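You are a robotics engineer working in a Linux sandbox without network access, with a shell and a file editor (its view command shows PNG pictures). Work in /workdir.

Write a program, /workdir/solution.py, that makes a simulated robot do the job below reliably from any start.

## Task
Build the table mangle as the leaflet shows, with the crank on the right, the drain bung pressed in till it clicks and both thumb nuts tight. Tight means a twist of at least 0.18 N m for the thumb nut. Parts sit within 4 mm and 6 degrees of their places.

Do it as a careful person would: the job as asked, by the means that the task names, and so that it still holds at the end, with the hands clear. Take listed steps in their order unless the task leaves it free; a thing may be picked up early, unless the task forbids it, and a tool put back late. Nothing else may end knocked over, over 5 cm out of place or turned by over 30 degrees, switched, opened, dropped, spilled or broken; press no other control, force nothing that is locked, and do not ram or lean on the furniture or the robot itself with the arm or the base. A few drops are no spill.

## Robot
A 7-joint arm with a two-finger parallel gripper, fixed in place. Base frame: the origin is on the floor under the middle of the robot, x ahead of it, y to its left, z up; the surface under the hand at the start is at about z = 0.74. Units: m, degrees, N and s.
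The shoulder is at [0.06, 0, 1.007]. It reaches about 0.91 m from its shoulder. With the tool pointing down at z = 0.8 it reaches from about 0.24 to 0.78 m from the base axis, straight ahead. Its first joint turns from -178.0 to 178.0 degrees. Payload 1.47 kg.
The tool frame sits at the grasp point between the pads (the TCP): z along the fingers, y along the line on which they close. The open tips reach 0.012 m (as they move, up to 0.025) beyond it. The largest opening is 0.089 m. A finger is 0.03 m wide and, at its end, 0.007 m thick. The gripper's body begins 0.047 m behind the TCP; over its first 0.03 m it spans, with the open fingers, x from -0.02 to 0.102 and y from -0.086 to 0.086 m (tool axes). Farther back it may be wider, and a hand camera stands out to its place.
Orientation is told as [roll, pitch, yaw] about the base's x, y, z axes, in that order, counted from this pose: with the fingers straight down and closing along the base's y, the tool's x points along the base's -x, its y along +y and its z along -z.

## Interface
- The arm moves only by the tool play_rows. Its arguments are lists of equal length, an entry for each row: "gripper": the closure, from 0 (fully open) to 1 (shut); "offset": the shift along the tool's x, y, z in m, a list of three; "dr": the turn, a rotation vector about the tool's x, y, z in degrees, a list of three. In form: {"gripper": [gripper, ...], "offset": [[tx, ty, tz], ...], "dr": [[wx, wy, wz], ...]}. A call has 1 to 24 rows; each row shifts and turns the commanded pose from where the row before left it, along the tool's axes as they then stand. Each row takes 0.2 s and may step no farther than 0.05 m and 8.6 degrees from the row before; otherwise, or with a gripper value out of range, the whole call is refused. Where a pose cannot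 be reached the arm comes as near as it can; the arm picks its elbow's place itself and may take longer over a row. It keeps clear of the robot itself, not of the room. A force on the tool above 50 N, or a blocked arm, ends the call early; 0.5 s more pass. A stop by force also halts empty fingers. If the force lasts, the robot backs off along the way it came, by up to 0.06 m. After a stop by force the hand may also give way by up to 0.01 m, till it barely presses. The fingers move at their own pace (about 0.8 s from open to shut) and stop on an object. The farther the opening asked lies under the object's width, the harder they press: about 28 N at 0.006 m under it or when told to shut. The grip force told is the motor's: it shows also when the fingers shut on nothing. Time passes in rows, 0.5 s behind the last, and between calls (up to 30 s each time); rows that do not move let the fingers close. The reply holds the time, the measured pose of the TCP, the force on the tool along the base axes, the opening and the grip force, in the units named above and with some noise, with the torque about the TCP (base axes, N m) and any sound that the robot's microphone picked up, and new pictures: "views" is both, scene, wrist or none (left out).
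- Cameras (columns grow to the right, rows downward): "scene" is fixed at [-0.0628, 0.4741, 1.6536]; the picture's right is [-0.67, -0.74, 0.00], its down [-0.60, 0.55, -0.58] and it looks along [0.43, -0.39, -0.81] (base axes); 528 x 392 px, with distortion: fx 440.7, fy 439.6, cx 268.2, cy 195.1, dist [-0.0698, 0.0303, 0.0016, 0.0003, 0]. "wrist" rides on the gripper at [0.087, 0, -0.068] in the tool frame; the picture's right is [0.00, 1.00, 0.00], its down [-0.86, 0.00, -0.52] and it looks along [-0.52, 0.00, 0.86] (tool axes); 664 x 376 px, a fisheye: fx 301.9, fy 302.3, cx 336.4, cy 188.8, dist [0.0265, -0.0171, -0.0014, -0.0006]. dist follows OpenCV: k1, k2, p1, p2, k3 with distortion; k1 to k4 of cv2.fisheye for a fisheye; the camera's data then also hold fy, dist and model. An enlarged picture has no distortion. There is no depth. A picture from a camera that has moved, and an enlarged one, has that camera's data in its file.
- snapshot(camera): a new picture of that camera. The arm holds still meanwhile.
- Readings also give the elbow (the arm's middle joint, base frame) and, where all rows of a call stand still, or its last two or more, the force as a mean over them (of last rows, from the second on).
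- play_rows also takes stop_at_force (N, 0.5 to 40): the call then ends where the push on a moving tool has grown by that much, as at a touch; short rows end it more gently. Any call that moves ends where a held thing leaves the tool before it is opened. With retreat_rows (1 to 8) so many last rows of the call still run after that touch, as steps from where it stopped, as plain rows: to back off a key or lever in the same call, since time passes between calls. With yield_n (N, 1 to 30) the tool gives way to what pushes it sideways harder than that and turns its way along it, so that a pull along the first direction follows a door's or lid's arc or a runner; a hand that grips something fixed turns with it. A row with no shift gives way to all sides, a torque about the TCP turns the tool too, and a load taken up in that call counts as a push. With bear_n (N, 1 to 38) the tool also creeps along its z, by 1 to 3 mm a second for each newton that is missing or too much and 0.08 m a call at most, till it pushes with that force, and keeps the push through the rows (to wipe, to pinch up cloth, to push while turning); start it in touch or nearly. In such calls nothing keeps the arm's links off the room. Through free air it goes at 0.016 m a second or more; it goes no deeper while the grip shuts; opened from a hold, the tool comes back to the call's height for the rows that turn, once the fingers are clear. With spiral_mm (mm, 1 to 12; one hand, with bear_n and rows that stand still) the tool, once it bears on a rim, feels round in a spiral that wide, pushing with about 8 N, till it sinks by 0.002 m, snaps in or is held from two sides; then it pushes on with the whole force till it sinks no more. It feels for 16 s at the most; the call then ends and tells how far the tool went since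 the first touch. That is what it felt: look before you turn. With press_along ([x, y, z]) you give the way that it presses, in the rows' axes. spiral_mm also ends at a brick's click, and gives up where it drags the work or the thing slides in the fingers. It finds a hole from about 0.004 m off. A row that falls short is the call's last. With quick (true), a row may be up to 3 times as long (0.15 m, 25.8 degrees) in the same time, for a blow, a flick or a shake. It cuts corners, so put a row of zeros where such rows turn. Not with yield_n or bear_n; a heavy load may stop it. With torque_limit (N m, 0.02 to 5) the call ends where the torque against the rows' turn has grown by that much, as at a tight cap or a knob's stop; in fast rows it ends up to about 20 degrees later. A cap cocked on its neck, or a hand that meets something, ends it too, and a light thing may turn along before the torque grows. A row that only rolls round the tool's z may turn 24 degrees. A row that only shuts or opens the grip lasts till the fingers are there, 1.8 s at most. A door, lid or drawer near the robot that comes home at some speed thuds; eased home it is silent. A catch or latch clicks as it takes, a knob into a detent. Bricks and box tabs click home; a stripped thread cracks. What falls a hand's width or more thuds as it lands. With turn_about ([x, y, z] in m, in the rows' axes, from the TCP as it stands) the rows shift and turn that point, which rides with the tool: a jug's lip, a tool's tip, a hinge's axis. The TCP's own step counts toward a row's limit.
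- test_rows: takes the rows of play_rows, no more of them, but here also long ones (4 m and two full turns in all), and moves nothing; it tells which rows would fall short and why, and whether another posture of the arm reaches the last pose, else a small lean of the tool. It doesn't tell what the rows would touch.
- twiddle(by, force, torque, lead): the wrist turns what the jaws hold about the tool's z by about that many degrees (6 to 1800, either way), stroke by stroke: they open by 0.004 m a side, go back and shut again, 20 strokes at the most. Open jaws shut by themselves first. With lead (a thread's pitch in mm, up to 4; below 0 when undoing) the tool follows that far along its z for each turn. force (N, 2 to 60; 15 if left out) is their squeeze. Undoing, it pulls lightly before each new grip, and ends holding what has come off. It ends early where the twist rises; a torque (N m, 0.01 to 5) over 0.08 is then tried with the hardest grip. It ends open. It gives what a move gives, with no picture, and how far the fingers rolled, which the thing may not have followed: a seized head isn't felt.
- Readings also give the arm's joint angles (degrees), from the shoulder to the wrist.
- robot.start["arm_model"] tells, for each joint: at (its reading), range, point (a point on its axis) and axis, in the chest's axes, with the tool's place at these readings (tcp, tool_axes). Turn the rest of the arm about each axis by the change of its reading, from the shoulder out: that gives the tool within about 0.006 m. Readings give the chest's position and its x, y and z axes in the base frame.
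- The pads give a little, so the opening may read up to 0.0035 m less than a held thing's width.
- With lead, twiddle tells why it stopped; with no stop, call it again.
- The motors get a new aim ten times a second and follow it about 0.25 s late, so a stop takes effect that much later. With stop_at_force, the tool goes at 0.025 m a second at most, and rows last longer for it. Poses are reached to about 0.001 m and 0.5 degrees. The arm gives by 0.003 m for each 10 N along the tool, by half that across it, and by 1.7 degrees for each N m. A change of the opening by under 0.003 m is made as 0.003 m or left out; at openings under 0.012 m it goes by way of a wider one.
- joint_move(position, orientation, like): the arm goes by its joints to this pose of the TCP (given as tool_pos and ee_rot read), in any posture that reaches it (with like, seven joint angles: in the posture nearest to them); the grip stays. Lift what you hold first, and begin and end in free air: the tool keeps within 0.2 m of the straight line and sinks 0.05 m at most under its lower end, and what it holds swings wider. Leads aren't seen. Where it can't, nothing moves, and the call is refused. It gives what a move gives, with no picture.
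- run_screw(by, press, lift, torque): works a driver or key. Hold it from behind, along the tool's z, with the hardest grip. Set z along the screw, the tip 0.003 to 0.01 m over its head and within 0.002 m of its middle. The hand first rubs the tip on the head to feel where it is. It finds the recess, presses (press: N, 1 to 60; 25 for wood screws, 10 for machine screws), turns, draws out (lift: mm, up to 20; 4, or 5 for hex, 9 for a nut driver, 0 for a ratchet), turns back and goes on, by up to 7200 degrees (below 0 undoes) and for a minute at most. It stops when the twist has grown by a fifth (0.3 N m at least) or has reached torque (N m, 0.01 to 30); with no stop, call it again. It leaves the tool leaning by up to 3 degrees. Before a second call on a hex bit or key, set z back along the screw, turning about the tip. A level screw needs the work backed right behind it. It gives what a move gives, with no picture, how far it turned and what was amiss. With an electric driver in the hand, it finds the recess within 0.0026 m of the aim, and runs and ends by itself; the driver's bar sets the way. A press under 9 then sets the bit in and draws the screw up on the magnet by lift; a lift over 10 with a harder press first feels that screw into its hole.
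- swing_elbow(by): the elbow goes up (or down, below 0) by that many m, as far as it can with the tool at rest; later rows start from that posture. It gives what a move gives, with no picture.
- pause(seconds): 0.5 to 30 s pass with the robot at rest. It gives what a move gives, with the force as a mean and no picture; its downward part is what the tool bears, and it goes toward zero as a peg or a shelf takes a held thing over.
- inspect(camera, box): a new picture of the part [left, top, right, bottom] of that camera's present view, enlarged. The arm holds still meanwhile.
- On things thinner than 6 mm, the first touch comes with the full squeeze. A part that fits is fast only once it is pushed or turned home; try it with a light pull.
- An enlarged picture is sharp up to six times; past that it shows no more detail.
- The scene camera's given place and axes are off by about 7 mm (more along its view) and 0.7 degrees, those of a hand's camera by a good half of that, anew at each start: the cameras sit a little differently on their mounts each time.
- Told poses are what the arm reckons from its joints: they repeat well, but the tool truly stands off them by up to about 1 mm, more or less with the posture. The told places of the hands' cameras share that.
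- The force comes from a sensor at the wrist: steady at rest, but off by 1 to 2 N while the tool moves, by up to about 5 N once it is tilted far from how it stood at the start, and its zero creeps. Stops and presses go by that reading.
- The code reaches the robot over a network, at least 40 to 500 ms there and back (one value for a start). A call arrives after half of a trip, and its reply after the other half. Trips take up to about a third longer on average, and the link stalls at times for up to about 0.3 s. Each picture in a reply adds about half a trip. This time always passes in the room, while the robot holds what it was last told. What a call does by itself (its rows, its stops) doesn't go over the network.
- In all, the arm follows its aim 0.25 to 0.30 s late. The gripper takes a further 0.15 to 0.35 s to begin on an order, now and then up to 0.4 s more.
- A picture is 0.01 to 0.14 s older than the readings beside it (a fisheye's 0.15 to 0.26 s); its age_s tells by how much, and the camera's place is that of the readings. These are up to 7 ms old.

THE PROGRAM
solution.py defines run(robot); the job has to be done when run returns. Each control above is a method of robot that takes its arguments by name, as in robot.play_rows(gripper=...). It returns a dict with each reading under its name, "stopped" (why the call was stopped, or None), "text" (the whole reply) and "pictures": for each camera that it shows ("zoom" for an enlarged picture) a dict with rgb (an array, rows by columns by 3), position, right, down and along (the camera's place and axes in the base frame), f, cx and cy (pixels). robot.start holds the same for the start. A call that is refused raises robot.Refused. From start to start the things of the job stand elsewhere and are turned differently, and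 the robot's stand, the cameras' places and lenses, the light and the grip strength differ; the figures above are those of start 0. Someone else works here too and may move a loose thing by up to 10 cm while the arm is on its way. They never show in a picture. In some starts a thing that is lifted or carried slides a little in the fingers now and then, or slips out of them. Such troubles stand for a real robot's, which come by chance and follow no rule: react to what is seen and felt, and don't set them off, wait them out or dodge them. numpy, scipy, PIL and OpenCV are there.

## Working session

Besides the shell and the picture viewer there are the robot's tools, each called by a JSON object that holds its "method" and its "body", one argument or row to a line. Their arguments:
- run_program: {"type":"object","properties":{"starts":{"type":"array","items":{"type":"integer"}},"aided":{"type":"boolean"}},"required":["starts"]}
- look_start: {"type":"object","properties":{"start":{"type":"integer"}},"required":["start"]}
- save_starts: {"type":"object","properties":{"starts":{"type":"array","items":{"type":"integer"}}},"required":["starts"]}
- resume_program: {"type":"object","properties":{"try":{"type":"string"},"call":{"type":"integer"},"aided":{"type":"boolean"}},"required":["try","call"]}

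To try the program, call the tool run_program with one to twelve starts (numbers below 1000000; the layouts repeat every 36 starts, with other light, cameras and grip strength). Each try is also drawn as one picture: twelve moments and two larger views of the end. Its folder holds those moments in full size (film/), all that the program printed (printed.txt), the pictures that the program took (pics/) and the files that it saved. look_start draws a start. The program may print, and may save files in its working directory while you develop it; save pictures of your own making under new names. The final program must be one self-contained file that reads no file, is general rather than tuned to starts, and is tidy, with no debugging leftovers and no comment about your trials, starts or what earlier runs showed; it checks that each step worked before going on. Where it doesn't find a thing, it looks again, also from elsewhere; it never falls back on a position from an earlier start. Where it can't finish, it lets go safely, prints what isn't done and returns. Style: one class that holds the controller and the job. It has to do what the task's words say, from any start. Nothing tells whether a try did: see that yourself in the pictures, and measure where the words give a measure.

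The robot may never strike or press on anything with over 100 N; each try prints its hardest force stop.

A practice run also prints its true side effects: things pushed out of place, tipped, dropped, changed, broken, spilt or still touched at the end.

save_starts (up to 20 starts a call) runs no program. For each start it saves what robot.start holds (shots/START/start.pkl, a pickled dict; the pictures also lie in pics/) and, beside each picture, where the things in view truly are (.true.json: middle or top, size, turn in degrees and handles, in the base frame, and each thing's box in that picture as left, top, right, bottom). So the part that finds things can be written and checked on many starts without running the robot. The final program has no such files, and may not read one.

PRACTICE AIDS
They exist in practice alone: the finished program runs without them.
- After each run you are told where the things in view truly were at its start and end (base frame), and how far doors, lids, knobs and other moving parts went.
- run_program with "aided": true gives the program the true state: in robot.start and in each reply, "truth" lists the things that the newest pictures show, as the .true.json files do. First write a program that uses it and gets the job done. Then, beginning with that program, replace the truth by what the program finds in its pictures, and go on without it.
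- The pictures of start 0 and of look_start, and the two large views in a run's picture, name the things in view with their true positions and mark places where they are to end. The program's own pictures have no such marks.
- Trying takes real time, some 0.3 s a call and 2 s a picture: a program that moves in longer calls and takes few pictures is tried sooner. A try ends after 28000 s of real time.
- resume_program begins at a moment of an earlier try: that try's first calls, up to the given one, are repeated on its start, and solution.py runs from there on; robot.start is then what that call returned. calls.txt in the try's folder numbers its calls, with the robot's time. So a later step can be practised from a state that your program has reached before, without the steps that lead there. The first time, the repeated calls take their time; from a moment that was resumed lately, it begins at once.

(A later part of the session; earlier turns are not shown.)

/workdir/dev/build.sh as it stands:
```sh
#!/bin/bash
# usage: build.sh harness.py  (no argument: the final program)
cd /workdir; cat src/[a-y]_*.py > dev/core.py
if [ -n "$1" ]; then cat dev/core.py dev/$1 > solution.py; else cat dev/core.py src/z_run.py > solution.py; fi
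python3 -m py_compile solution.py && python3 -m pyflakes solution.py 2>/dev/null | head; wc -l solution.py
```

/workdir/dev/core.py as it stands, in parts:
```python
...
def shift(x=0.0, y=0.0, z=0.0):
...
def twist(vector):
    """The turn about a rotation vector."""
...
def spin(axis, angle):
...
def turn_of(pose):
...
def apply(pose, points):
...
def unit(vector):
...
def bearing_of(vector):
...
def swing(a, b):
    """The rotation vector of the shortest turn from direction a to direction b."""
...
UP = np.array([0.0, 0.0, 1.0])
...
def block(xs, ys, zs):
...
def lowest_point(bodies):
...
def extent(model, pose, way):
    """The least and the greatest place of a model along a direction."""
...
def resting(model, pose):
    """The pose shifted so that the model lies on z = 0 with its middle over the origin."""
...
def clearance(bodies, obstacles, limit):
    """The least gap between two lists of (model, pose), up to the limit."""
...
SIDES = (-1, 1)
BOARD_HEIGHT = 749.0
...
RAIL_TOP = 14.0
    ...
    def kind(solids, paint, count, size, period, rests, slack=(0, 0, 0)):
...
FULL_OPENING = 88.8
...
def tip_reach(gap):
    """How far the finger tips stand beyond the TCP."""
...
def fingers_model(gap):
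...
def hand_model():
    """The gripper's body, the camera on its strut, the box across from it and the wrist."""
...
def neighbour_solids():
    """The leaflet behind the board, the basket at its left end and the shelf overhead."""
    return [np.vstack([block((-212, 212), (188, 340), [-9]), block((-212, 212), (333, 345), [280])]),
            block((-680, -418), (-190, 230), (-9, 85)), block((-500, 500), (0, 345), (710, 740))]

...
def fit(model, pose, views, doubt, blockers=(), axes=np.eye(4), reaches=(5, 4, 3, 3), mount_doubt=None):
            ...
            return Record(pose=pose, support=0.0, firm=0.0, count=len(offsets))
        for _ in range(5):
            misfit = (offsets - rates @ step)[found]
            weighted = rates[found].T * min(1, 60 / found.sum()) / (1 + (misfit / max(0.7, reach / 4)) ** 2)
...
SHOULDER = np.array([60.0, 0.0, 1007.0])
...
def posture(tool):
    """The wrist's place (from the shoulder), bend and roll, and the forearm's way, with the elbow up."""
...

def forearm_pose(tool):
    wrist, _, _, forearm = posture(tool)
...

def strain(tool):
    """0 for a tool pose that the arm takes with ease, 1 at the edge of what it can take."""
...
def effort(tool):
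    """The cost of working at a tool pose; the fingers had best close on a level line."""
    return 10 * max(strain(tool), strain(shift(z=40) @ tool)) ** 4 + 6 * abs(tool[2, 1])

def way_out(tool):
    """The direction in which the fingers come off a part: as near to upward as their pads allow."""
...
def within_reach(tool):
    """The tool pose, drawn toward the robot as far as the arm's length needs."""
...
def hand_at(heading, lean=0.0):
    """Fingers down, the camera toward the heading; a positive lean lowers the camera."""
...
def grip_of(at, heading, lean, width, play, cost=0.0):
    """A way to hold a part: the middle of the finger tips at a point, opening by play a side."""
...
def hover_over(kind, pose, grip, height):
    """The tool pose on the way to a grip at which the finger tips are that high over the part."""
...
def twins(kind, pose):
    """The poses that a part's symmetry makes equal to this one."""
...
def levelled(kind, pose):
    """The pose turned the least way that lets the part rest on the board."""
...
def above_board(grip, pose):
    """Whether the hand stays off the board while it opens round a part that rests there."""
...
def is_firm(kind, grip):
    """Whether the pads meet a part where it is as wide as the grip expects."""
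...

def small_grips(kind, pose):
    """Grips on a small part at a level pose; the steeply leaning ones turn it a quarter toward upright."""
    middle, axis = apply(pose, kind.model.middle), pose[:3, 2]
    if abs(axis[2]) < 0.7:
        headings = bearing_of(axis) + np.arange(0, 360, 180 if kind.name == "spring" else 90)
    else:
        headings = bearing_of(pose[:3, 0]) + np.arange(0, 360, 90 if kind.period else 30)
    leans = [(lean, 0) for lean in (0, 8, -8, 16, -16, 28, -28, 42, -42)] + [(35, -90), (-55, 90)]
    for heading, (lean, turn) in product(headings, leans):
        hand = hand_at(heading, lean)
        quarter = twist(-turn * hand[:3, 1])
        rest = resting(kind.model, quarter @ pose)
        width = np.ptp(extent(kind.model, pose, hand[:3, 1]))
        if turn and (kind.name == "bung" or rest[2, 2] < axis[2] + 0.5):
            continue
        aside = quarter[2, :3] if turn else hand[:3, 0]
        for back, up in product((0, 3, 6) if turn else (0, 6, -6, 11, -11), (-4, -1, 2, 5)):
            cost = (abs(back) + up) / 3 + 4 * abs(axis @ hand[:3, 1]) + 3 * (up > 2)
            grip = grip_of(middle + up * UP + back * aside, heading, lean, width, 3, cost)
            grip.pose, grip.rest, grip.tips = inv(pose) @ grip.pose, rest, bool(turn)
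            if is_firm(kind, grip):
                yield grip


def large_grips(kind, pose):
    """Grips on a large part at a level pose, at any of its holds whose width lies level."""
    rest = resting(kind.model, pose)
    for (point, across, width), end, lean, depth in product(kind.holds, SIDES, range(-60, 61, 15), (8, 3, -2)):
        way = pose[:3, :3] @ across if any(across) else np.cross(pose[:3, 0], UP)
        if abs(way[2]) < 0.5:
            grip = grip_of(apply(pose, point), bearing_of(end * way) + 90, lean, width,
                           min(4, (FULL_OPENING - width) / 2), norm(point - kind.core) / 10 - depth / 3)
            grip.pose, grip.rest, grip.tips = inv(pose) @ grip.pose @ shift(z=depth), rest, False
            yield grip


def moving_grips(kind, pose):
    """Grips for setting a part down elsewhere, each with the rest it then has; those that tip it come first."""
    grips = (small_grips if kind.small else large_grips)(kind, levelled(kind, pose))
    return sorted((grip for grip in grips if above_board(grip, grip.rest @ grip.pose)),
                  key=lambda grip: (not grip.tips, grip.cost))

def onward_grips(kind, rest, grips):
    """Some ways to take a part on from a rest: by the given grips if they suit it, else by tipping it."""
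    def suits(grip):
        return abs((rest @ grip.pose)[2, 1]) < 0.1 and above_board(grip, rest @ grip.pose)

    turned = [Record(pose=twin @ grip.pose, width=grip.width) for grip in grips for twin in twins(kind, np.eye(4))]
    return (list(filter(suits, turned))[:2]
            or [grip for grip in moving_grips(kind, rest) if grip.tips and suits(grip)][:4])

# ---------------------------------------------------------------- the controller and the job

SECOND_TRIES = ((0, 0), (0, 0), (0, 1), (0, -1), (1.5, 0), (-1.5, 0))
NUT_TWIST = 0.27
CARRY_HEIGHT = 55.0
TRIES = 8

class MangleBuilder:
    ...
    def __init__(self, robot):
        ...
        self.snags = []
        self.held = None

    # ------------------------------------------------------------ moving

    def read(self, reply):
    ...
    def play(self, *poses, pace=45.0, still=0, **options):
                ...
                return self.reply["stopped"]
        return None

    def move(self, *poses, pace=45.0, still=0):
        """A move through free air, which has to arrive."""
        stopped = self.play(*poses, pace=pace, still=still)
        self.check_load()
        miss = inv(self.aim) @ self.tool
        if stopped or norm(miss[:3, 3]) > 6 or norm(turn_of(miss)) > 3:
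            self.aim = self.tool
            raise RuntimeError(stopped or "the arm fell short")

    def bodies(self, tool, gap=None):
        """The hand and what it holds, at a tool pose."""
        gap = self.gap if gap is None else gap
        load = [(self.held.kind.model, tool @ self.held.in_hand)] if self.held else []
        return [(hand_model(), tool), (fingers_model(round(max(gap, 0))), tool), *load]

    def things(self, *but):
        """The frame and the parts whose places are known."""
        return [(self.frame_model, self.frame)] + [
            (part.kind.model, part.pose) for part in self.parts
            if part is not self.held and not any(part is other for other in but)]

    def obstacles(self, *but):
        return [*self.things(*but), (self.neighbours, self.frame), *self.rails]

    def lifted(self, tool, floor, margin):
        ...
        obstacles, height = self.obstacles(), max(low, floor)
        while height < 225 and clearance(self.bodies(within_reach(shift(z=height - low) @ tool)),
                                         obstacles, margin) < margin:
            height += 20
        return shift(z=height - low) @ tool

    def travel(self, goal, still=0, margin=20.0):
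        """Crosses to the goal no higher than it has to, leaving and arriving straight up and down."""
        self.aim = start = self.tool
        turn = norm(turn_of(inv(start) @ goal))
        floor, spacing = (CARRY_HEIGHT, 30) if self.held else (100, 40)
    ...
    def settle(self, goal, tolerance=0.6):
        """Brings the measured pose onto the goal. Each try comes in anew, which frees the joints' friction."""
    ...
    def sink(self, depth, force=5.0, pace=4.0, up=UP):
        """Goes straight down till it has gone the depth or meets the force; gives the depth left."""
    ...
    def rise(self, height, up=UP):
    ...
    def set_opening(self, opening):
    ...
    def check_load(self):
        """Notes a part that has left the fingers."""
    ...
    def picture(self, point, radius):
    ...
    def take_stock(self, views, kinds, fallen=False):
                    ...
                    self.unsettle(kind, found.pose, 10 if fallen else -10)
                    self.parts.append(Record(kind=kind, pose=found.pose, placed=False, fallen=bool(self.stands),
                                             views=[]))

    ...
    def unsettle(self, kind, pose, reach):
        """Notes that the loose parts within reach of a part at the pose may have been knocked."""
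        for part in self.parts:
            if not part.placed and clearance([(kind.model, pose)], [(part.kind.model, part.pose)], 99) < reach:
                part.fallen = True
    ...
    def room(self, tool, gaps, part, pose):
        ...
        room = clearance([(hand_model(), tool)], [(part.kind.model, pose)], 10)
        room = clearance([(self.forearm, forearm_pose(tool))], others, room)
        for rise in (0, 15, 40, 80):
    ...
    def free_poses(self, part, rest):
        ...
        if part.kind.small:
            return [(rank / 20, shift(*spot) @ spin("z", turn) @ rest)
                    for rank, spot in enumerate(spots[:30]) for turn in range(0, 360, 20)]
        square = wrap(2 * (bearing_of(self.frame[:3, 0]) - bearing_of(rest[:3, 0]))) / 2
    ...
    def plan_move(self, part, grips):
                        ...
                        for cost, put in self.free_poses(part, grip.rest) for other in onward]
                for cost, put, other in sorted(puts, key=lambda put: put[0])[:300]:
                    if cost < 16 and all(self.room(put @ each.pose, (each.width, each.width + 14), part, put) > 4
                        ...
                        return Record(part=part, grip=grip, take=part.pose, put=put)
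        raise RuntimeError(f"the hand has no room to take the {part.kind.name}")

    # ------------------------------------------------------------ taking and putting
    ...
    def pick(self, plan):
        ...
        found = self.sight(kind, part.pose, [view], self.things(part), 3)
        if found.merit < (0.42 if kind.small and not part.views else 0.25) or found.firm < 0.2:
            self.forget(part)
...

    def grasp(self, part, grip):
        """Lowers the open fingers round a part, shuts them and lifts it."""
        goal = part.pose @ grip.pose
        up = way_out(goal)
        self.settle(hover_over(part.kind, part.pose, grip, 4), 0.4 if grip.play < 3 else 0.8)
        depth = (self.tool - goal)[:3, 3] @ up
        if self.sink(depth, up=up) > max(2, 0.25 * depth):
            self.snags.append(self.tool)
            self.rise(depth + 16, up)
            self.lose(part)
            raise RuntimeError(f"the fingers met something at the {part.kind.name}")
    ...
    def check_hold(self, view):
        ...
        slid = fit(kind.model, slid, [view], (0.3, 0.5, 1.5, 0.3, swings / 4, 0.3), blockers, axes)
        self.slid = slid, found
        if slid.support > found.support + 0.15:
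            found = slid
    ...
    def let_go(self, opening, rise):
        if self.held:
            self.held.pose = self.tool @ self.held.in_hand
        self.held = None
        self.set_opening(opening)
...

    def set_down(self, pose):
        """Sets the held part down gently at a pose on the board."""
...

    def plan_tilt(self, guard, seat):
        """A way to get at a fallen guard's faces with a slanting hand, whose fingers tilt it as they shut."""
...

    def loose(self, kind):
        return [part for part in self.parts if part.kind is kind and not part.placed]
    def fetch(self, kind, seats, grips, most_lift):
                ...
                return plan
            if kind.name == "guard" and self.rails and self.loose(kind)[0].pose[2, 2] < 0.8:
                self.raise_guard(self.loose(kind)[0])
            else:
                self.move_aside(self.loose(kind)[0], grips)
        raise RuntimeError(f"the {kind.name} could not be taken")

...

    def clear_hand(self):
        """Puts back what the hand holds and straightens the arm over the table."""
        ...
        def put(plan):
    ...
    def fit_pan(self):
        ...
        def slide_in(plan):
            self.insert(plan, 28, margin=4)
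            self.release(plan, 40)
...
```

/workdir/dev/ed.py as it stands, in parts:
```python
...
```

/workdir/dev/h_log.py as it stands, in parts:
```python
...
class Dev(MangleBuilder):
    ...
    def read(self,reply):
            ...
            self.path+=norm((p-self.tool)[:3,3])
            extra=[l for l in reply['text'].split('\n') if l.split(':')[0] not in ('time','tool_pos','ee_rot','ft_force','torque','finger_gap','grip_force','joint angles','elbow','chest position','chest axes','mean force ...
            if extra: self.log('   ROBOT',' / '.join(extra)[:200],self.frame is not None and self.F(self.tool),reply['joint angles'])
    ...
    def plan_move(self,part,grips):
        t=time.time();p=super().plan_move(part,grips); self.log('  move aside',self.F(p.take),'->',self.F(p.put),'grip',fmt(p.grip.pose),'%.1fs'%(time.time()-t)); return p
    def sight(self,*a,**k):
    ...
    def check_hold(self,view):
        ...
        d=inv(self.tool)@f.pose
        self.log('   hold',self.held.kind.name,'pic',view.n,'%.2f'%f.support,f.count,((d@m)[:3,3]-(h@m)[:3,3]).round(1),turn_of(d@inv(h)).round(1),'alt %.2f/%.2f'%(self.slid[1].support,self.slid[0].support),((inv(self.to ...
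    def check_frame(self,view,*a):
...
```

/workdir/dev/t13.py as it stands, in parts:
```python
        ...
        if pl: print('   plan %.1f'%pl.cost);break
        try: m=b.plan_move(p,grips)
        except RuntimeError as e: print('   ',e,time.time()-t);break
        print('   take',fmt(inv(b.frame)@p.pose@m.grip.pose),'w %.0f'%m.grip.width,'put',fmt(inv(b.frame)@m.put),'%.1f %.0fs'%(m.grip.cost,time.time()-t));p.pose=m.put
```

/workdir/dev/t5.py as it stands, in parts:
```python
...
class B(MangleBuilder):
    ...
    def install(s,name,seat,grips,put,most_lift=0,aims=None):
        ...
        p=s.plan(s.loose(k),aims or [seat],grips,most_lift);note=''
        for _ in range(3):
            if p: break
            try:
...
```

```bash
cd /workdir; python3 - <<'EOF'
exec(open('dev/ed.py').read())
# ---- leaflet as measured
sub(B,"block((-212, 212), (188, 340), [-9]), block((-212, 212), (333, 345), [280])","block((-212, 212), (191, 340), [-9]), block((-212, 212), (331, 345), [280])")
# ---- forearm
cut(D,"def forearm_pose(tool)","def strain",'''def swivel(wrist, direction):
    """How far a direction points to the side of the upright plane through the shoulder and the wrist."""
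    return np.degrees(np.arcsin(unit(direction) @ unit(np.cross(wrist, UP))))


def forearm_poses(tool):
    """The forearm with the elbow up, and with it swung out behind a hand that leans sideways."""
    wrist, _, _, forearm = posture(tool)
    return [shift(*SHOULDER + wrist) @ twist(angle * unit(wrist)) @ twist(swing(UP, forearm))
            for angle in (0, 1.2 * swivel(wrist, -tool[:3, 2]))]


''')
sub(D,'''    """The cost of working at a tool pose; the fingers had best close on a level line."""
    return 10 * max(strain(tool), strain(shift(z=40) @ tool)) ** 4 + 6 * abs(tool[2, 1])''',
'''    """The cost of working at a tool pose; the fingers had best close on a level line, and lean little sideways."""
    return (10 * max(strain(tool), strain(shift(z=40) @ tool)) ** 4 + 6 * abs(tool[2, 1])
            + (swivel(tool[:3, 3], tool[:3, 2]) / 45) ** 2)''')
cut(D,"def small_grips","def moving_grips",'''def small_grips(kind, pose):
    """Grips on a small part at a level pose; the steeply leaning ones tip it over toward upright."""
    middle, axis = apply(pose, kind.model.middle), pose[:3, 2]
    if abs(axis[2]) < 0.7:
        headings = bearing_of(axis) + np.arange(0, 360, 180 if kind.name == "spring" else 90)
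    else:
        headings = bearing_of(pose[:3, 0]) + np.arange(0, 360, 90 if kind.period else 30)
    leans = [(lean, 0) for lean in (0, 8, -8, 16, -16, 28, -28, 42, -42)]
    leans += [(35, -90), (-55, 90), (25, -75), (-50, 75), (-25, 75), (50, -75)] * (kind.name != "bung")
    for heading, (lean, turn) in product(headings, leans):
        hand = hand_at(heading, lean)
        tipped = twist(-turn * hand[:3, 1])
        rest = resting(kind.model, tipped @ pose)
        width = np.ptp(extent(kind.model, pose, hand[:3, 1]))
        if turn and rest[2, 2] < axis[2] + 0.5:
            continue
        aside = unit(tipped[2, :3] * [1, 1, 0]) if turn else hand[:3, 0]
        for back, up in product((0, 2, 4, 6) if turn else (0, 6, -6, 11, -11), (-4, -1, 1, 3, 5)):
            cost = (abs(back) + up) / 3 + 4 * abs(axis @ hand[:3, 1]) + 3 * (up > 3) + abs(lean + turn) / 5 * bool(turn)
            grip = grip_of(middle + up * UP + back * aside, heading, lean, width, 3, cost)
            grip.pose, grip.rest, grip.tips = inv(pose) @ grip.pose, rest, bool(turn)
            if is_firm(kind, grip):
                yield grip


def large_grips(kind, pose):
    """Grips on a large part at a level pose, at those of its holds whose width lies about level."""
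    rest = resting(kind.model, pose)
    for (point, across, width), end, lean in product(kind.holds, SIDES, range(-60, 61, 15)):
        way = pose[:3, :3] @ across if any(across) else np.cross(pose[:3, 0], UP)
        slants = product([0], (8, 3, -2)) if any(across) else product((0, 15, -15, 28, -28), (10, 3))
        for roll, depth in slants if abs(way[2]) < 0.5 else ():
            grip = grip_of(apply(pose, point), bearing_of(end * way) + 90, lean, width,
                           min(2 if roll else 4, (FULL_OPENING - width) / 2), norm(point - kind.core) / 10 - depth / 3)
            pivot = shift(*point - apply(pose, point) @ pose[:3, :3] * 0)
            grip.pose = pivot @ spin("x", roll) @ inv(pivot) @ inv(pose) @ grip.pose @ shift(z=depth)
            grip.rest, grip.tips = rest, False
            yield grip


''')
sub(D,'''            pivot = shift(*point - apply(pose, point) @ pose[:3, :3] * 0)
            grip.pose = pivot @ spin("x", roll) @ inv(pivot) @ inv(pose) @ grip.pose @ shift(z=depth)
''','''            grip.pose = spin("x", roll) @ inv(pose) @ grip.pose @ shift(z=depth)
''')
cut(D,"def onward_grips",None,'''def onward_grips(kind, rest, grips):
    """Some ways to take on a part that was let go at a rest: by the given grips if they suit it, else by tipping it."""
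    level = resting(kind.model, levelled(kind, rest))
    turned = [Record(pose=twin @ grip.pose, width=grip.width) for grip in grips for twin in twins(kind, np.eye(4))]
    for choices, count in ((turned, 2), ((grip for grip in moving_grips(kind, level) if grip.tips), 4)):
        suited = [Record(pose=inv(rest) @ level @ grip.pose, width=grip.width) for grip in choices
                  if abs((level @ grip.pose)[2, 1]) < 0.1 and above_board(grip, level @ grip.pose)]
        if suited:
            return suited[:count]
    return []
''')
# ---- class
sub(E,"TRIES = 8","TRIES = 12")
sub(E,'''        while height < 225 and clearance(self.bodies(within_reach(shift(z=height - low) @ tool)),
                                         obstacles, margin) < margin:
            height += 20
''','''        while height < 225:
            raised = within_reach(shift(z=height - low) @ tool)
            forearms = [(self.forearm, pose) for pose in forearm_poses(raised)]
            if clearance(self.bodies(raised), obstacles, margin) >= margin and clearance(forearms, self.things(), 1) > 0:
                break
            height += 20
''')
sub(E,'''        self.aim = start = self.tool
''','''        if goal[2, 2] > -0.85:
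            self.lift_elbow()
        self.aim = start = self.tool
''')
sub(E,'''    def travel(self, goal''','''    def lift_elbow(self):
        """The elbow drifts sideways as the hand turns, and then the forearm would come low."""
        if abs(swivel(posture(self.tool)[0], 1000 * np.array(self.reply["elbow"]) - SHOULDER)) > 25:
            self.read(self.robot.swing_elbow(by=0.2))
            self.check_load()

    def travel(self, goal''')
sub(E,"room = clearance([(self.forearm, forearm_pose(tool))], others, room)","room = clearance([(self.forearm, place) for place in forearm_poses(tool)], others, room)")
sub(E,"placed=False, fallen=bool(self.stands),\n                                             views=[]))","placed=False, views=[],\n                                             fallen=fallen or kind.small and bool(self.stands)))")
sub(E,'''        """Notes that the loose parts within reach of a part at the pose may have been knocked."""
        for part in self.parts:
            if not part.placed and clearance(''','''        """Notes that the small loose parts within reach of a part at the pose may have been knocked over."""
        for part in self.parts:
            if part.kind.small and not part.placed and clearance(''')
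sub(E,'''            return [(rank / 20, shift(*spot) @ spin("z", turn) @ rest)
                    for rank, spot in enumerate(spots[:30]) for turn in range(0, 360, 20)]''','''            return [(rank / 30, shift(*spot) @ spin("z", turn + 10 * rank) @ rest)
                    for rank, spot in enumerate(spots[:90]) for turn in range(0, 360, 30)]''')
sub(E,"key=lambda put: put[0])[:300]","key=lambda put: put[0])[:600]")
sub(E,'''        raise RuntimeError(f"the hand has no room to take the {part.kind.name}")
''','''        return None

    def plan_drag(self, part):
        """Where the shut finger tips can bear on a hemmed-in part, and the way to slide it into the open."""
        model, others, choices = part.kind.model, self.obstacles(part), []
        middle, top = apply(part.pose, part.kind.core), extent(model, part.pose, UP)[1]
        least = clearance([(model, part.pose)], others, 1) - 1.5
        for heading in range(0, 360, 15):
            way = DRAG * spin("z", heading)[:3, 0]
            rooms = [clearance([(model, shift(*share * way) @ part.pose)], others, 40) for share in (0.1, 0.3, 0.6, 1)]
            x, y, _ = apply(inv(self.frame), middle + way)
            if min(rooms) > least and abs(x) < 380 and -110 < y < 170:
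                choices += [(-rooms[-1] / 4 + abs(lean) / 10 + abs(aside) / 3 + self.chance.uniform(0, 4), way,
                             shift(*middle[:2], top + 16) @ hand_at(heading + turn) @ shift(aside) @ spin("y", lean))
                            for turn, lean, aside in product((0, 90, 180, 270), (0, 25, -25), (0, 10, -10))]
        for _, way, tips in sorted(choices, key=lambda choice: choice[0])[:150]:
            tool = tips @ shift(z=-tip_reach(0))
            while clearance([(fingers_model(0), tool)], [(model, part.pose)], 3) > 1.5 and tool[2, 3] > BOARD_HEIGHT:
                tool = shift(z=-2) @ tool
            slides = [shift(*share * way) for share in (0, 0.5, 1)]
            if all(effort(slide @ tool) < 12 and self.room(slide @ tool, [0], part, slide @ part.pose) > 1.5
                   for slide in slides):
                return tool, way
        raise RuntimeError(f"the hand has no room to get at the {part.kind.name}")
''')
sub(E,"CARRY_HEIGHT = 55.0","CARRY_HEIGHT = 55.0\nDRAG = 45.0")
sub(E,"        self.held = None\n\n    # ---","        self.held = None\n        self.chance = np.random.default_rng(0)\n\n    # ---")
sub(E,'''        if found.merit < (0.42 if kind.small and not part.views else 0.25) or found.firm < 0.2:''',
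'''        ends_show = kind.small or kind.name in ("pan", "bar")
        if found.merit < (0.42 if kind.small and not part.views else 0.25) or ends_show and found.firm < 0.2:''')
cut(E,"    def grasp(self","        if self.sink(depth, up=up)",'''    def grasp(self, part, grip):
        self.settle(hover_over(part.kind, part.pose, grip, 4), 0.4 if grip.play < 3 else 0.8)
        self.close_on(part, grip)

    def close_on(self, part, grip):
        """Lowers the open fingers round a part, shuts them and lifts it."""
        goal = part.pose @ grip.pose
        up = way_out(goal)
        depth = (self.tool - goal)[:3, 3] @ up
''')
sub(E,"        self.slid = slid, found\n","")
cut(E,"    def set_down(self","    def plan_tilt",'''    def lower_to(self, pose):
        """Brings the held part gently down at a pose on the board."""
        part = self.held
        self.travel(within_reach(shift(z=25) @ pose @ inv(part.in_hand)), still=3)
        self.check_hold(self.picture(apply(self.tool @ part.in_hand, part.kind.model.middle),
                                     part.kind.model.radius + 14))
        self.settle(shift(z=14) @ pose @ inv(part.in_hand))
        self.sink(21, force=4, pace=2)

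    def set_down(self, pose):
        part = self.held
        self.lower_to(pose)
        self.let_go(self.gap + 8, 45)
        part.pose, part.fallen = pose, True

    def drag(self, part):
        """Slides a part that the fingers cannot get round. It then has to be found anew."""
        tool, way = self.plan_drag(part)
        self.set_opening(0)
        self.travel(shift(z=12) @ tool, still=2)
        if self.sink(20, force=3, pace=2):
            self.play(shift(*way) @ self.aim, pace=3, bear_n=4, press_along=(-UP @ tool[:3, :3]).tolist())
        self.aim = self.tool
        self.rise(50)
        self.set_opening(FULL_OPENING)
        part.pose = shift(*0.7 * way) @ part.pose
        self.lose(part)
        raise RuntimeError(f"the {part.kind.name} was hemmed in")

    def move_aside(self, part, grips=()):
        plan = self.plan_move(part, grips)
        if not plan:
            self.drag(part)
        self.pick(plan)
        self.set_down(plan.put)

''')
cut(E,"    def plan_tilt","    def loose(",'''    def plan_tilt(self, guard, seats):
        """A way to get at a fallen guard's faces with a slanting hand, whose fingers tilt it as they shut."""
        lying = guard.pose
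        for tilt, pose in product((16, -16, 32, -32), (lying, lying @ shift(z=60) @ spin("y", 180))):
            guard.pose = pose @ spin("x", tilt)
            if guard.pose[2, 2] > 0.45 and clearance([(guard.kind.model, guard.pose)], self.obstacles(guard), 1) > -2:
                play = 60 * np.sin(np.radians(abs(tilt))) + 2.5
                plan = self.plan([guard], seats, [grip_of((x, 0, 37), 0, 0, 5, play, abs(x)) for x in (0, 30, -30)])
                if plan:
                    return plan
        guard.pose = lying
        return None

    def plan_lay(self, guard, seat):
        """A way to take a lying guard by its edges."""
        level = resting(guard.kind.model, levelled(guard.kind, guard.pose))
        level = shift(*apply(guard.pose, guard.kind.core)[:2], self.frame[2, 3]) @ level
        if norm((level - guard.pose)[:3, 3]) < 3 and norm(turn_of(inv(level) @ guard.pose)) < 5:
            guard.pose = level
        grips = []
        for x, heading, lean in product((0, 30, -30, 55, -55), (0, 180), (0, 10, -10)):
            grips.append(grip_of((x, 0, abs(lean) / 4 - 1.3), heading, lean, 60, 4, abs(x) / 10))
            grips[-1].pose = shift(z=30) @ spin("x", 90) @ grips[-1].pose
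        return self.plan([guard], [seat], grips)

    def raise_guard(self, guard, seats):
        """Gives the plan by which a fallen guard is then in the hand, or lays it on the rails with an edge jutting out.

        It slides as the fingers tilt it, so it is stood on the board between them for a deeper hold.
        """
        rails = self.rails[0][1]
        by_faces = self.plan_tilt(guard, seats)
        plan = by_faces or self.plan_lay(guard, inv(self.frame) @ rails @ shift(0, 24, RAIL_TOP + 2.5) @ spin("x", 90))
        if not plan:
            self.drag(guard)
        guard.pose = guard.home = plan.take
        self.opening = plan.grip.width + 2 * plan.grip.play
        self.travel(hover_over(guard.kind, guard.pose, plan.grip, 25))
        self.grasp(guard, plan.grip)
        if not by_faces:
            self.set_down(self.frame @ plan.seat)
            return None
        guard.home = rails @ shift(y=-55) @ inv(seats[0]) @ plan.seat
        self.lower_to(guard.home)
        guard.pose, self.held = guard.home, None
        self.set_opening(12)
        self.close_on(guard, plan.grip)
        return plan

''')
sub(E,'''            if kind.name == "guard" and self.rails and self.loose(kind)[0].pose[2, 2] < 0.8:
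                self.raise_guard(self.loose(kind)[0])
            else:
                self.move_aside(self.loose(kind)[0], grips)
''','''            part = self.loose(kind)[0]
            if kind.name != "guard" or part.pose[2, 2] > 0.8 or not self.rails:
                self.move_aside(part, grips)
            elif plan := self.raise_guard(part, seats):
                return plan
''')
sub(E,'''        if self.held:
            self.set_down(self.held.home)
        self.play(within''','''        if self.held:
            self.put_back()
        self.play(within''')
sub(E,'''    def clear_hand(self):''','''    def put_back(self):
        """Sets the held part down where it came from; if the arm cannot get there, on what is under it."""
        part = self.held
        try:
            self.set_down(part.home)
        except RuntimeError:
            if self.held is not part:
                raise
            self.sink(lowest_point(self.bodies(self.tool)) - BOARD_HEIGHT + 12, force=4)
            self.let_go(self.gap + 8, 45)
            self.lose(part)

    def clear_hand(self):''')
sub(F,"self.insert(plan, 28, margin=4)","self.insert(plan, 28, 2.5, margin=4)")
sub(F,'''        for _ in range(3):
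            self.read(self.robot.twiddle''','''        for _ in range(5):
            self.read(self.robot.twiddle''')
# ---- harness
sub(H,",'alt %.2f/%.2f'%(self.slid[1].support,self.slid[0].support),((inv(self.tool)@self.slid[0].pose@m)[:3,3]-(h@m)[:3,3]).round(1),turn_of(inv(self.tool)@self.slid[0].pose@inv(h)).round(0)); return f","); return f")
sub(H,"p=super().plan_move(part,grips); self.log('  move aside',self.F(p.take),'->',self.F(p.put),'grip',fmt(p.grip.pose),'%.1fs'%(time.time()-t)); return p","""p=super().plan_move(part,grips); self.log('  move aside',self.F(part.pose),'->',p and (self.F(p.put),'tool',self.F(p.take@p.grip.pose)),'%.1fs'%(time.time()-t)); return p
    def plan_drag(self,part):
        tool,way=super().plan_drag(part); self.log('  DRAG aside',self.F(part.pose),'tool',self.F(tool),(way@self.frame[:3,:3]).round()); return tool,way
    def lift_elbow(self):
        e=self.reply['elbow'];super().lift_elbow()
        if e!=self.reply['elbow']: self.log('   elbow',e,self.reply['elbow'],self.reply['joint angles'])""")
sub(H,"""'stops so far',""","""'stops so far','fingers rolled','strokes',""")
EOF
python3 --version; dev/build.sh; cat dev/t5.py; python3 dev/t13.py "[('033_start37',93,'spring'),('033_start38',72,'plain roller'),('033_start41',15,'bung')]"
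```

```text
Python 3.13.15
1924 solution.py
# offline planner test on the true layouts
exec(open('/workdir/dev/lab.py').read())
class Stop(Exception): pass
def layout(b,n):
    T={x['name']:x for c in ('scene','wrist') for x in json.load(open(f'/workdir/shots/{n}/pics/000_{c}.true.json'))['things']}
    if 'mangle frame' in T:
        f=T['mangle frame'];yaw=f['yaw'];c=np.array(f['centre'])*1000
        if abs(wrap(yaw+90-bearing_of(c)))>90: yaw+=180
        b.frame=shift(c[0],c[1],749)@spin('z',yaw)@shift(y=-4)
    else: b.frame=b.spot_frame(view_of(b.robot.start['pictures']['scene']));yaw=bearing_of(b.frame[:3,0])
    b.parts=[]
    for x in truth(n):
        k=b.kinds[x['name']];r=k.rests[1] if x['name']=='bung' and x['tilt']>45 else k.rests[0];y=x['yaw']
        if 'roller' in x['name']: y=yaw+(180 if FLIP and 'crank' in x['name'] else 0)
        if x['name']=='bung': y+=90+180*FLIP
        if x['name']=='pan': y+=180*FLIP
        p=spin('z',y)@r;z=x['c'][2]-749-apply(p,k.model.middle)[2]
        if x['name']=='crank roller': z=4
        b.parts.append(Record(kind=k,pose=shift(x['c'][0],x['c'][1],749+max(z,0))@p,placed=False,fallen=False))
class B(MangleBuilder):
    def move_aside(s,part,grips=()):
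        try: part.pose=s.plan_move(part,grips).put;out.append('(aside %s)'%part.kind.name)
        except RuntimeError: out.append('(aside FAIL)')
    def install(s,name,seat,grips,put,most_lift=0,aims=None):
        k=s.kinds[name];t=time.time()
        if not s.loose(k): out.append(name[:3]+':none');s.parts.append(Record(kind=k,pose=s.frame@seat,placed=True));raise Stop
        p=s.plan(s.loose(k),aims or [seat],grips,most_lift);note=''
        for _ in range(3):
            if p: break
            try:
                m=s.plan_move(s.loose(k)[0],grips);m.part.pose=m.put;note+='+'
                p=s.plan(s.loose(k),aims or [seat],grips,most_lift)
            except RuntimeError: break
        out.append(name[:3]+note+(':%.0f'%p.cost if p else ':FAIL'))
        part=p.part if p else s.loose(k)[0];part.pose=s.frame@seat@spin('x',-70*(name=='crank roller'));part.placed=True
        raise Stop
for n in eval(sys.argv[1]) if __name__=='__main__' else ():
  for FLIP in (0,1):
    class R: start=pickle.load(open(f'/workdir/shots/{n}/start.pkl','rb'))
    b=B(R);layout(b,n);out=[];t=time.time()
    for name,step,args in b.steps()[:5 if FLIP else 99]:
        try: step(*args)
        except Stop: pass
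    print(n,FLIP,round(time.time()-t),*(out if not FLIP else [out[i] for i in (0,1,4)]),flush=True)
033_start37 spring [229.6 38.8 7.0 | 120.5 -13.5 120.5]
   take [258.9 32.1 28.1 | -14.5 -129.3 -6.8] w 15 put [240.1 67.8 0.8 | 11.4 -12.0 86.7] 19.7 2s
   plan 12.7
033_start38 plain roller [4.1 179.8 22.4 | -0.0 -0.4 -0.3]Traceback (most recent call last):
  File "/workdir/dev/t13.py", line 17, in <module>
    print('   take',fmt(inv(b.frame)@p.pose@m.grip.pose),'w %.0f'%m.grip.width,'put',fmt(inv(b.frame)@m.put),'%.1f %.0fs'%(m.grip.cost,time.time()-t));p.pose=m.put
                                            ^^^^^^
AttributeError: 'NoneType' object has no attribute 'grip'
```

```bash
cd /workdir; python3 - <<'EOF'
exec(open('dev/ed.py').read())
sub('dev/t13.py',"""        try: m=b.plan_move(p,grips)
        except RuntimeError as e: print('   ',e,time.time()-t);break
""","""        m=b.plan_move(p,grips)
        if not m:
            try: tool,way=b.plan_drag(p)
            except RuntimeError as e: print('   ',e,time.time()-t);break
            print('   drag',fmt(inv(b.frame)@tool),(way@b.frame[:3,:3]).round(),'%.0fs'%(time.time()-t));p.pose=shift(*way)@p.pose;continue
""")
sub('dev/t13.py',"p.pose=m.put","p.pose=shift(*apply(m.put,p.kind.model.middle)[:2],b.frame[2,3])@resting(p.kind.model,levelled(p.kind,m.put))")
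sub('dev/t5.py',"""        try: part.pose=s.plan_move(part,grips).put;out.append('(aside %s)'%part.kind.name)
        except RuntimeError:""","""        try: part.pose=s.plan_move(part,grips).put;out.append('(aside %s)'%part.kind.name)
        except AttributeError:""")
sub('dev/t5.py',"            except RuntimeError: break","            except AttributeError: break")
EOF
python3 dev/t14.py "('033_start38',72,'plain roller')" | grep -v "^    [a-z]"; python3 dev/t13.py "[('033_start38',72,'plain roller'),('033_start41',15,'bung'),('031_start29',112,'guard')]"
```

```text
033_start38 plain roller [4.1 179.8 22.4 | -0.0 -0.4 -0.3]
False 340 0
033_start38 plain roller [4.1 179.8 22.4 | -0.0 -0.4 -0.3]
   drag [4.1 179.8 69.4 | 89.9 -155.9 -0.0] [-23. -39.   0.] 6s
   plan 1.8
033_start41 bung [-87.2 -128.5 8.3 | -91.4 51.7 91.4]
   take [-93.9 -117.4 29.3 | 88.6 156.7 -0.0] w 17 put [-77.2 127.5 8.5 | 121.5 11.7 -121.5] -1.3 1s
   plan 18.8
031_start29 guard [2.3 60.8 25.6 | 14.9 -0.2 -177.3]
   drag [-2.7 60.8 111.4 | 127.3 127.3 0.0] [-0. 45.  0.] 8s
   plan 3.4
```

```bash
cd /workdir; cat > /tmp/t.py <<'EOF'
exec(open('/workdir/dev/t14.py').read().split('for q in')[0])
for g in moving_grips(p.kind,p.pose):
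    tool=p.pose@g.pose;T=inv(b.frame)@tool
    if abs(T[0,3]-4)<3 and abs(T[0,2])<0.1 and T[0,0]>0:
        r=[clearance([(m,tool)],[o],10) for m in (hand_model(),fingers_model(round(g.width+2*g.play))) for o in [(b.neighbours,b.frame),(b.frame_model,b.frame)]]
        print(fmt(T),np.round(r,1),'%.1f'%effort(tool),b.room(tool,(43,g.width+2*g.play),p,p.pose))
EOF
python3 /tmp/t.py "('033_start38',72,'plain roller')"
```

```text
033_start38 plain roller [4.1 179.8 22.4 | -0.0 -0.4 -0.3]
[4.0 179.8 35.7 | 180.0 -0.4 0.7] [  4.   10.  -15.7  10. ] 0.0 -15.68036367603645
[4.0 176.4 35.2 | -165.0 0.3 -0.7] [10. 10. -6. 10.] 2.0 -5.955642665539955
[4.0 183.3 35.2 | 165.0 -0.5 0.6] [-15.1  10.  -36.9  10. ] 4.7 -36.94963970970031
[3.9 179.8 42.7 | 180.0 -0.4 0.7] [  7.   10.  -12.6  10. ] 0.0 -12.628894557759935
[3.9 174.6 42.0 | -165.0 0.3 -0.7] [10.  10.  -1.4 10. ] 1.9 -1.3776817367603371
[3.9 185.1 42.0 | 165.0 -0.5 0.6] [-13.8  10.  -35.6  10. ] 5.6 -35.63261497954704
[3.9 170.3 40.3 | -152.0 0.2 -0.7] [10.  10.   3.4 10. ] 39.7 3.4095205849606316
[4.0 189.3 40.3 | 152.0 -0.5 0.5] [-33.1  10.  -53.1  10. ] 155.8 -53.11261327421798
```

```bash
cd /workdir; sed -i 's/b.steps()\[:5 if FLIP else 99\]/b.steps()[:int(os.environ.get("N",5 if FLIP else 99))]/; s/\*(out if not FLIP else \[out\[i\] for i in (0,1,4)\])/*out/' dev/t5.py; (N=2 python3 dev/t5.py "range(0,36,2)" > /tmp/e.txt 2>&1 &  N=2 python3 dev/t5.py "range(1,36,2)" > /tmp/o.txt 2>&1; wait); sort -n /tmp/e.txt /tmp/o.txt | awk '{printf "%s/%s %s %s | ", $1,$2,$4,$5} NR%6==0 {print ""}'
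```

```text
0/0 pan:5 bun+:22 | 0/1 pan:11 bun+:22 | 1/0 pan:5 bun+:21 | 1/1 pan:11 bun+:21 | 2/0 pan:5 bun+:18 | 2/1 pan:11 bun:27 | 
3/0 pan:11 bun:26 | 3/1 pan:5 bun+:20 | 4/0 pan:11 bun+:19 | 4/1 pan:5 bun+:19 | 5/0 pan:5 bun+:19 | 5/1 pan:11 bun+:19 | 
6/0 pan:5 bun:28 | 6/1 pan:11 bun:23 | 7/0 pan:5 bun+:23 | 7/1 pan:11 bun+:23 | 8/0 pan:5 bun:15 | 8/1 pan:11 bun:15 | 
9/0 pan:5 bun+:18 | 9/1 pan:11 bun:25 | 10/0 pan:6 bun+:21 | 10/1 pan:11 bun+:21 | 11/0 pan:5 bun:15 | 11/1 pan:11 bun:15 | 
12/0 pan:10 bun+:21 | 12/1 pan:6 bun+:21 | 13/0 pan:5 bun+:19 | 13/1 pan:11 bun+:19 | 14/0 pan:5 bun:24 | 14/1 pan:11 bun:23 | 
15/0 pan:5 bun+:18 | 15/1 pan:11 bun+:18 | 16/0 pan:6 bun+:22 | 16/1 pan:12 bun+:22 | 17/0 pan:5 bun+:20 | 17/1 pan:11 bun+:20 | 
18/0 pan:6 bun+:23 | 18/1 pan:12 bun+:23 | 19/0 pan:11 bun+:19 | 19/1 pan:6 bun+:19 | 20/0 pan:5 bun+:21 | 20/1 pan:11 bun+:21 | 
21/0 pan:5 bun:27 | 21/1 pan:11 bun+:19 | 22/0 pan:5 bun+:18 | 22/1 pan:11 bun:23 | 23/0 pan:6 bun+:21 | 23/1 pan:12 bun+:21 | 
24/0 pan:11 bun:24 | 24/1 pan:5 bun+:19 | 25/0 pan:5 bun+:20 | 25/1 pan:11 bun+:20 | 26/0 pan:5 bun+:18 | 26/1 pan:11 bun:24 | 
27/0 pan:5 bun+:19 | 27/1 pan:11 bun+:19 | 28/0 pan:5 bun+:17 | 28/1 pan:11 bun+:17 | 29/0 pan:5 bun+:18 | 29/1 pan:11 bun:25 | 
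30/0 pan:5 bun+:19 | 30/1 pan:11 bun:25 | 31/0 pan:11 bun+:18 | 31/1 pan:5 bun:27 | 32/0 pan:5 bun:25 | 32/1 pan:11 bun:25 | 
33/0 pan:6 bun+:22 | 33/1 pan:12 bun+:22 | 34/0 pan:5 bun:23 | 34/1 pan:11 bun+:17 | 35/0 pan:5 bun:27 | 35/1 pan:11 bun:27 | 
```

```bash
cd /workdir; cat > dev/t16.py <<'EOF'
# offline Monte-Carlo: can the planner recover a part lying anywhere? usage: seed count [kinds]
seed,count=int(__import__('sys').argv[1]),int(__import__('sys').argv[2]);only=__import__('sys').argv[3:]
exec(open('/workdir/dev/t5.py').read().split('for n in eval')[0])
exec(open('/workdir/dev/t13.py').read().split("lab.py').read())")[1].split('for run,n,name')[0])
ORDER=[('pan',shift(z=13.3)),('bung',shift(55,-28,13)),('bearing',shift(-105,0,50)),('bearing',shift(105,0,50)),('crank roller',shift(z=69)@spin('x',-90)),('plain roller',shift(z=113)),('block',shift(-105,0,124)),('block',shift(105,0,124)),('spring',shift(-105,0,148)),('spring',shift(105,0,148)),('bar',shift(z=171)),('nut',shift(-105,-20.5,183)),('nut',shift(105,20.5,183)),('guard',shift(0,57.9,13))]
FLIP=0
for case in range(seed,seed+count):
    rng=np.random.default_rng(case);n=int(rng.integers(36))
    class R: start=pickle.load(open(f'/workdir/shots/{n}/start.pkl','rb'))
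    b=MangleBuilder(R);layout(b,n)
    b.stands=[(p.kind.model,p.pose) for p in b.parts if not p.kind.small and p.kind.name!='pan']
    b.rails=[(model_of(rail_solids(),2),b.frame@shift(270,155))]
    i=int(rng.choice([j for j,o in enumerate(ORDER) if not only or o[0] in only]));name=ORDER[i][0];k=b.kinds[name]
    for nm,seat in ORDER[:i]:
        for p in b.loose(b.kinds[nm])[:1]: b.forget(p)
        b.parts.append(Record(kind=b.kinds[nm],pose=b.frame@seat,placed=True))
    for p in b.loose(k): b.forget(p)
    rests={'pan':[0,0,0,1],'bar':[0],'guard':[3],'crank roller':[0],'bung':[1]}.get(name,range(len(k.rests)))
    for _ in range(3000):
        rest=k.rests[rng.choice(rests)]
        if name=='pan': rest=resting(k.model,spin('x',180*(rng.random()<0.3)))
        if name=='bar': rest=resting(k.model,spin('x',90*(rng.random()<0.2)))
        pose=b.frame@shift(rng.uniform(-330,330),rng.uniform(-125,184))@spin('z',rng.uniform(0,360) if k.small else rng.normal(0,15)+180*rng.integers(2))@rest
        c=clearance([(k.model,pose)],b.obstacles(),30)
        if c>0 and (c<10 or case%2): break
    p=Record(kind=k,pose=pose,placed=False,fallen=False,views=[]);b.parts.append(p)
    grips,seats,ml=step_grips(b,name);out=[];t=time.time();first=fmt(inv(b.frame)@shift(*apply(pose,k.core)-pose[:3,3])@pose)
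    for _ in range(8):
        pl=(name!='nut' or p.pose[2,2]>0.97) and b.plan([p],seats,grips,ml)
        if pl: out.append('ok%.0f'%pl.cost);break
        if name=='guard':
            if b.plan_tilt(p,seats): out.append('oktilt');break
            m=b.plan_lay(p,inv(b.frame)@b.rails[0][1]@shift(0,24,RAIL_TOP+2.5)@spin('x',90))
            if m: p.pose=b.frame@m.seat;out.append('lay');continue
        else:
            m=b.plan_move(p,grips)
            if m:
                out.append('tip' if m.grip.tips else 'move');p.pose=shift(*apply(m.put,k.model.middle)[:2],b.frame[2,3])@resting(k.model,levelled(k,m.put));continue
        try: tool,way=b.plan_drag(p)
        except RuntimeError: out.append('NOROOM');break
        out.append('drag');p.pose=shift(*way*(0.5 if 'roller' in name else 1))@p.pose
    print(case,n,name,first,'c%.0f'%c,*out,'' if out[-1].startswith('ok') else 'FAIL','%.0fs'%(time.time()-t),flush=True)
EOF
timeout 100 python3 dev/t16.py 0 5; dev/build.sh h_log.py; echo "QUICK=True; DROPS={'*':0.3,'guard':1,'plain roller':0.7,'spring':0.5}" >> solution.py; (nohup nice python3 dev/t16.py 5 260 > /tmp/mc1.txt 2>&1 &)
```

```text
0 30 spring [287.1 127.1 7.7 | -0.8 90.0 0.8] c9 drag move tip ok12  9s
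1 17 block [-234.9 168.1 16.5 | 100.3 149.5 0.0] c4 move tip tip ok4  11s
2 30 bearing [-19.2 89.4 13.0 | 169.9 59.5 0.0] c2 tip ok18  3s
3 29 bung [-267.9 8.8 8.5 | -123.4 8.1 123.4] c5 move ok19  4s
4 26 guard [211.4 -39.7 2.5 | 0.2 -127.2 -127.2] c1 drag drag drag drag drag drag drag drag FAIL 2s
2050 solution.py
```

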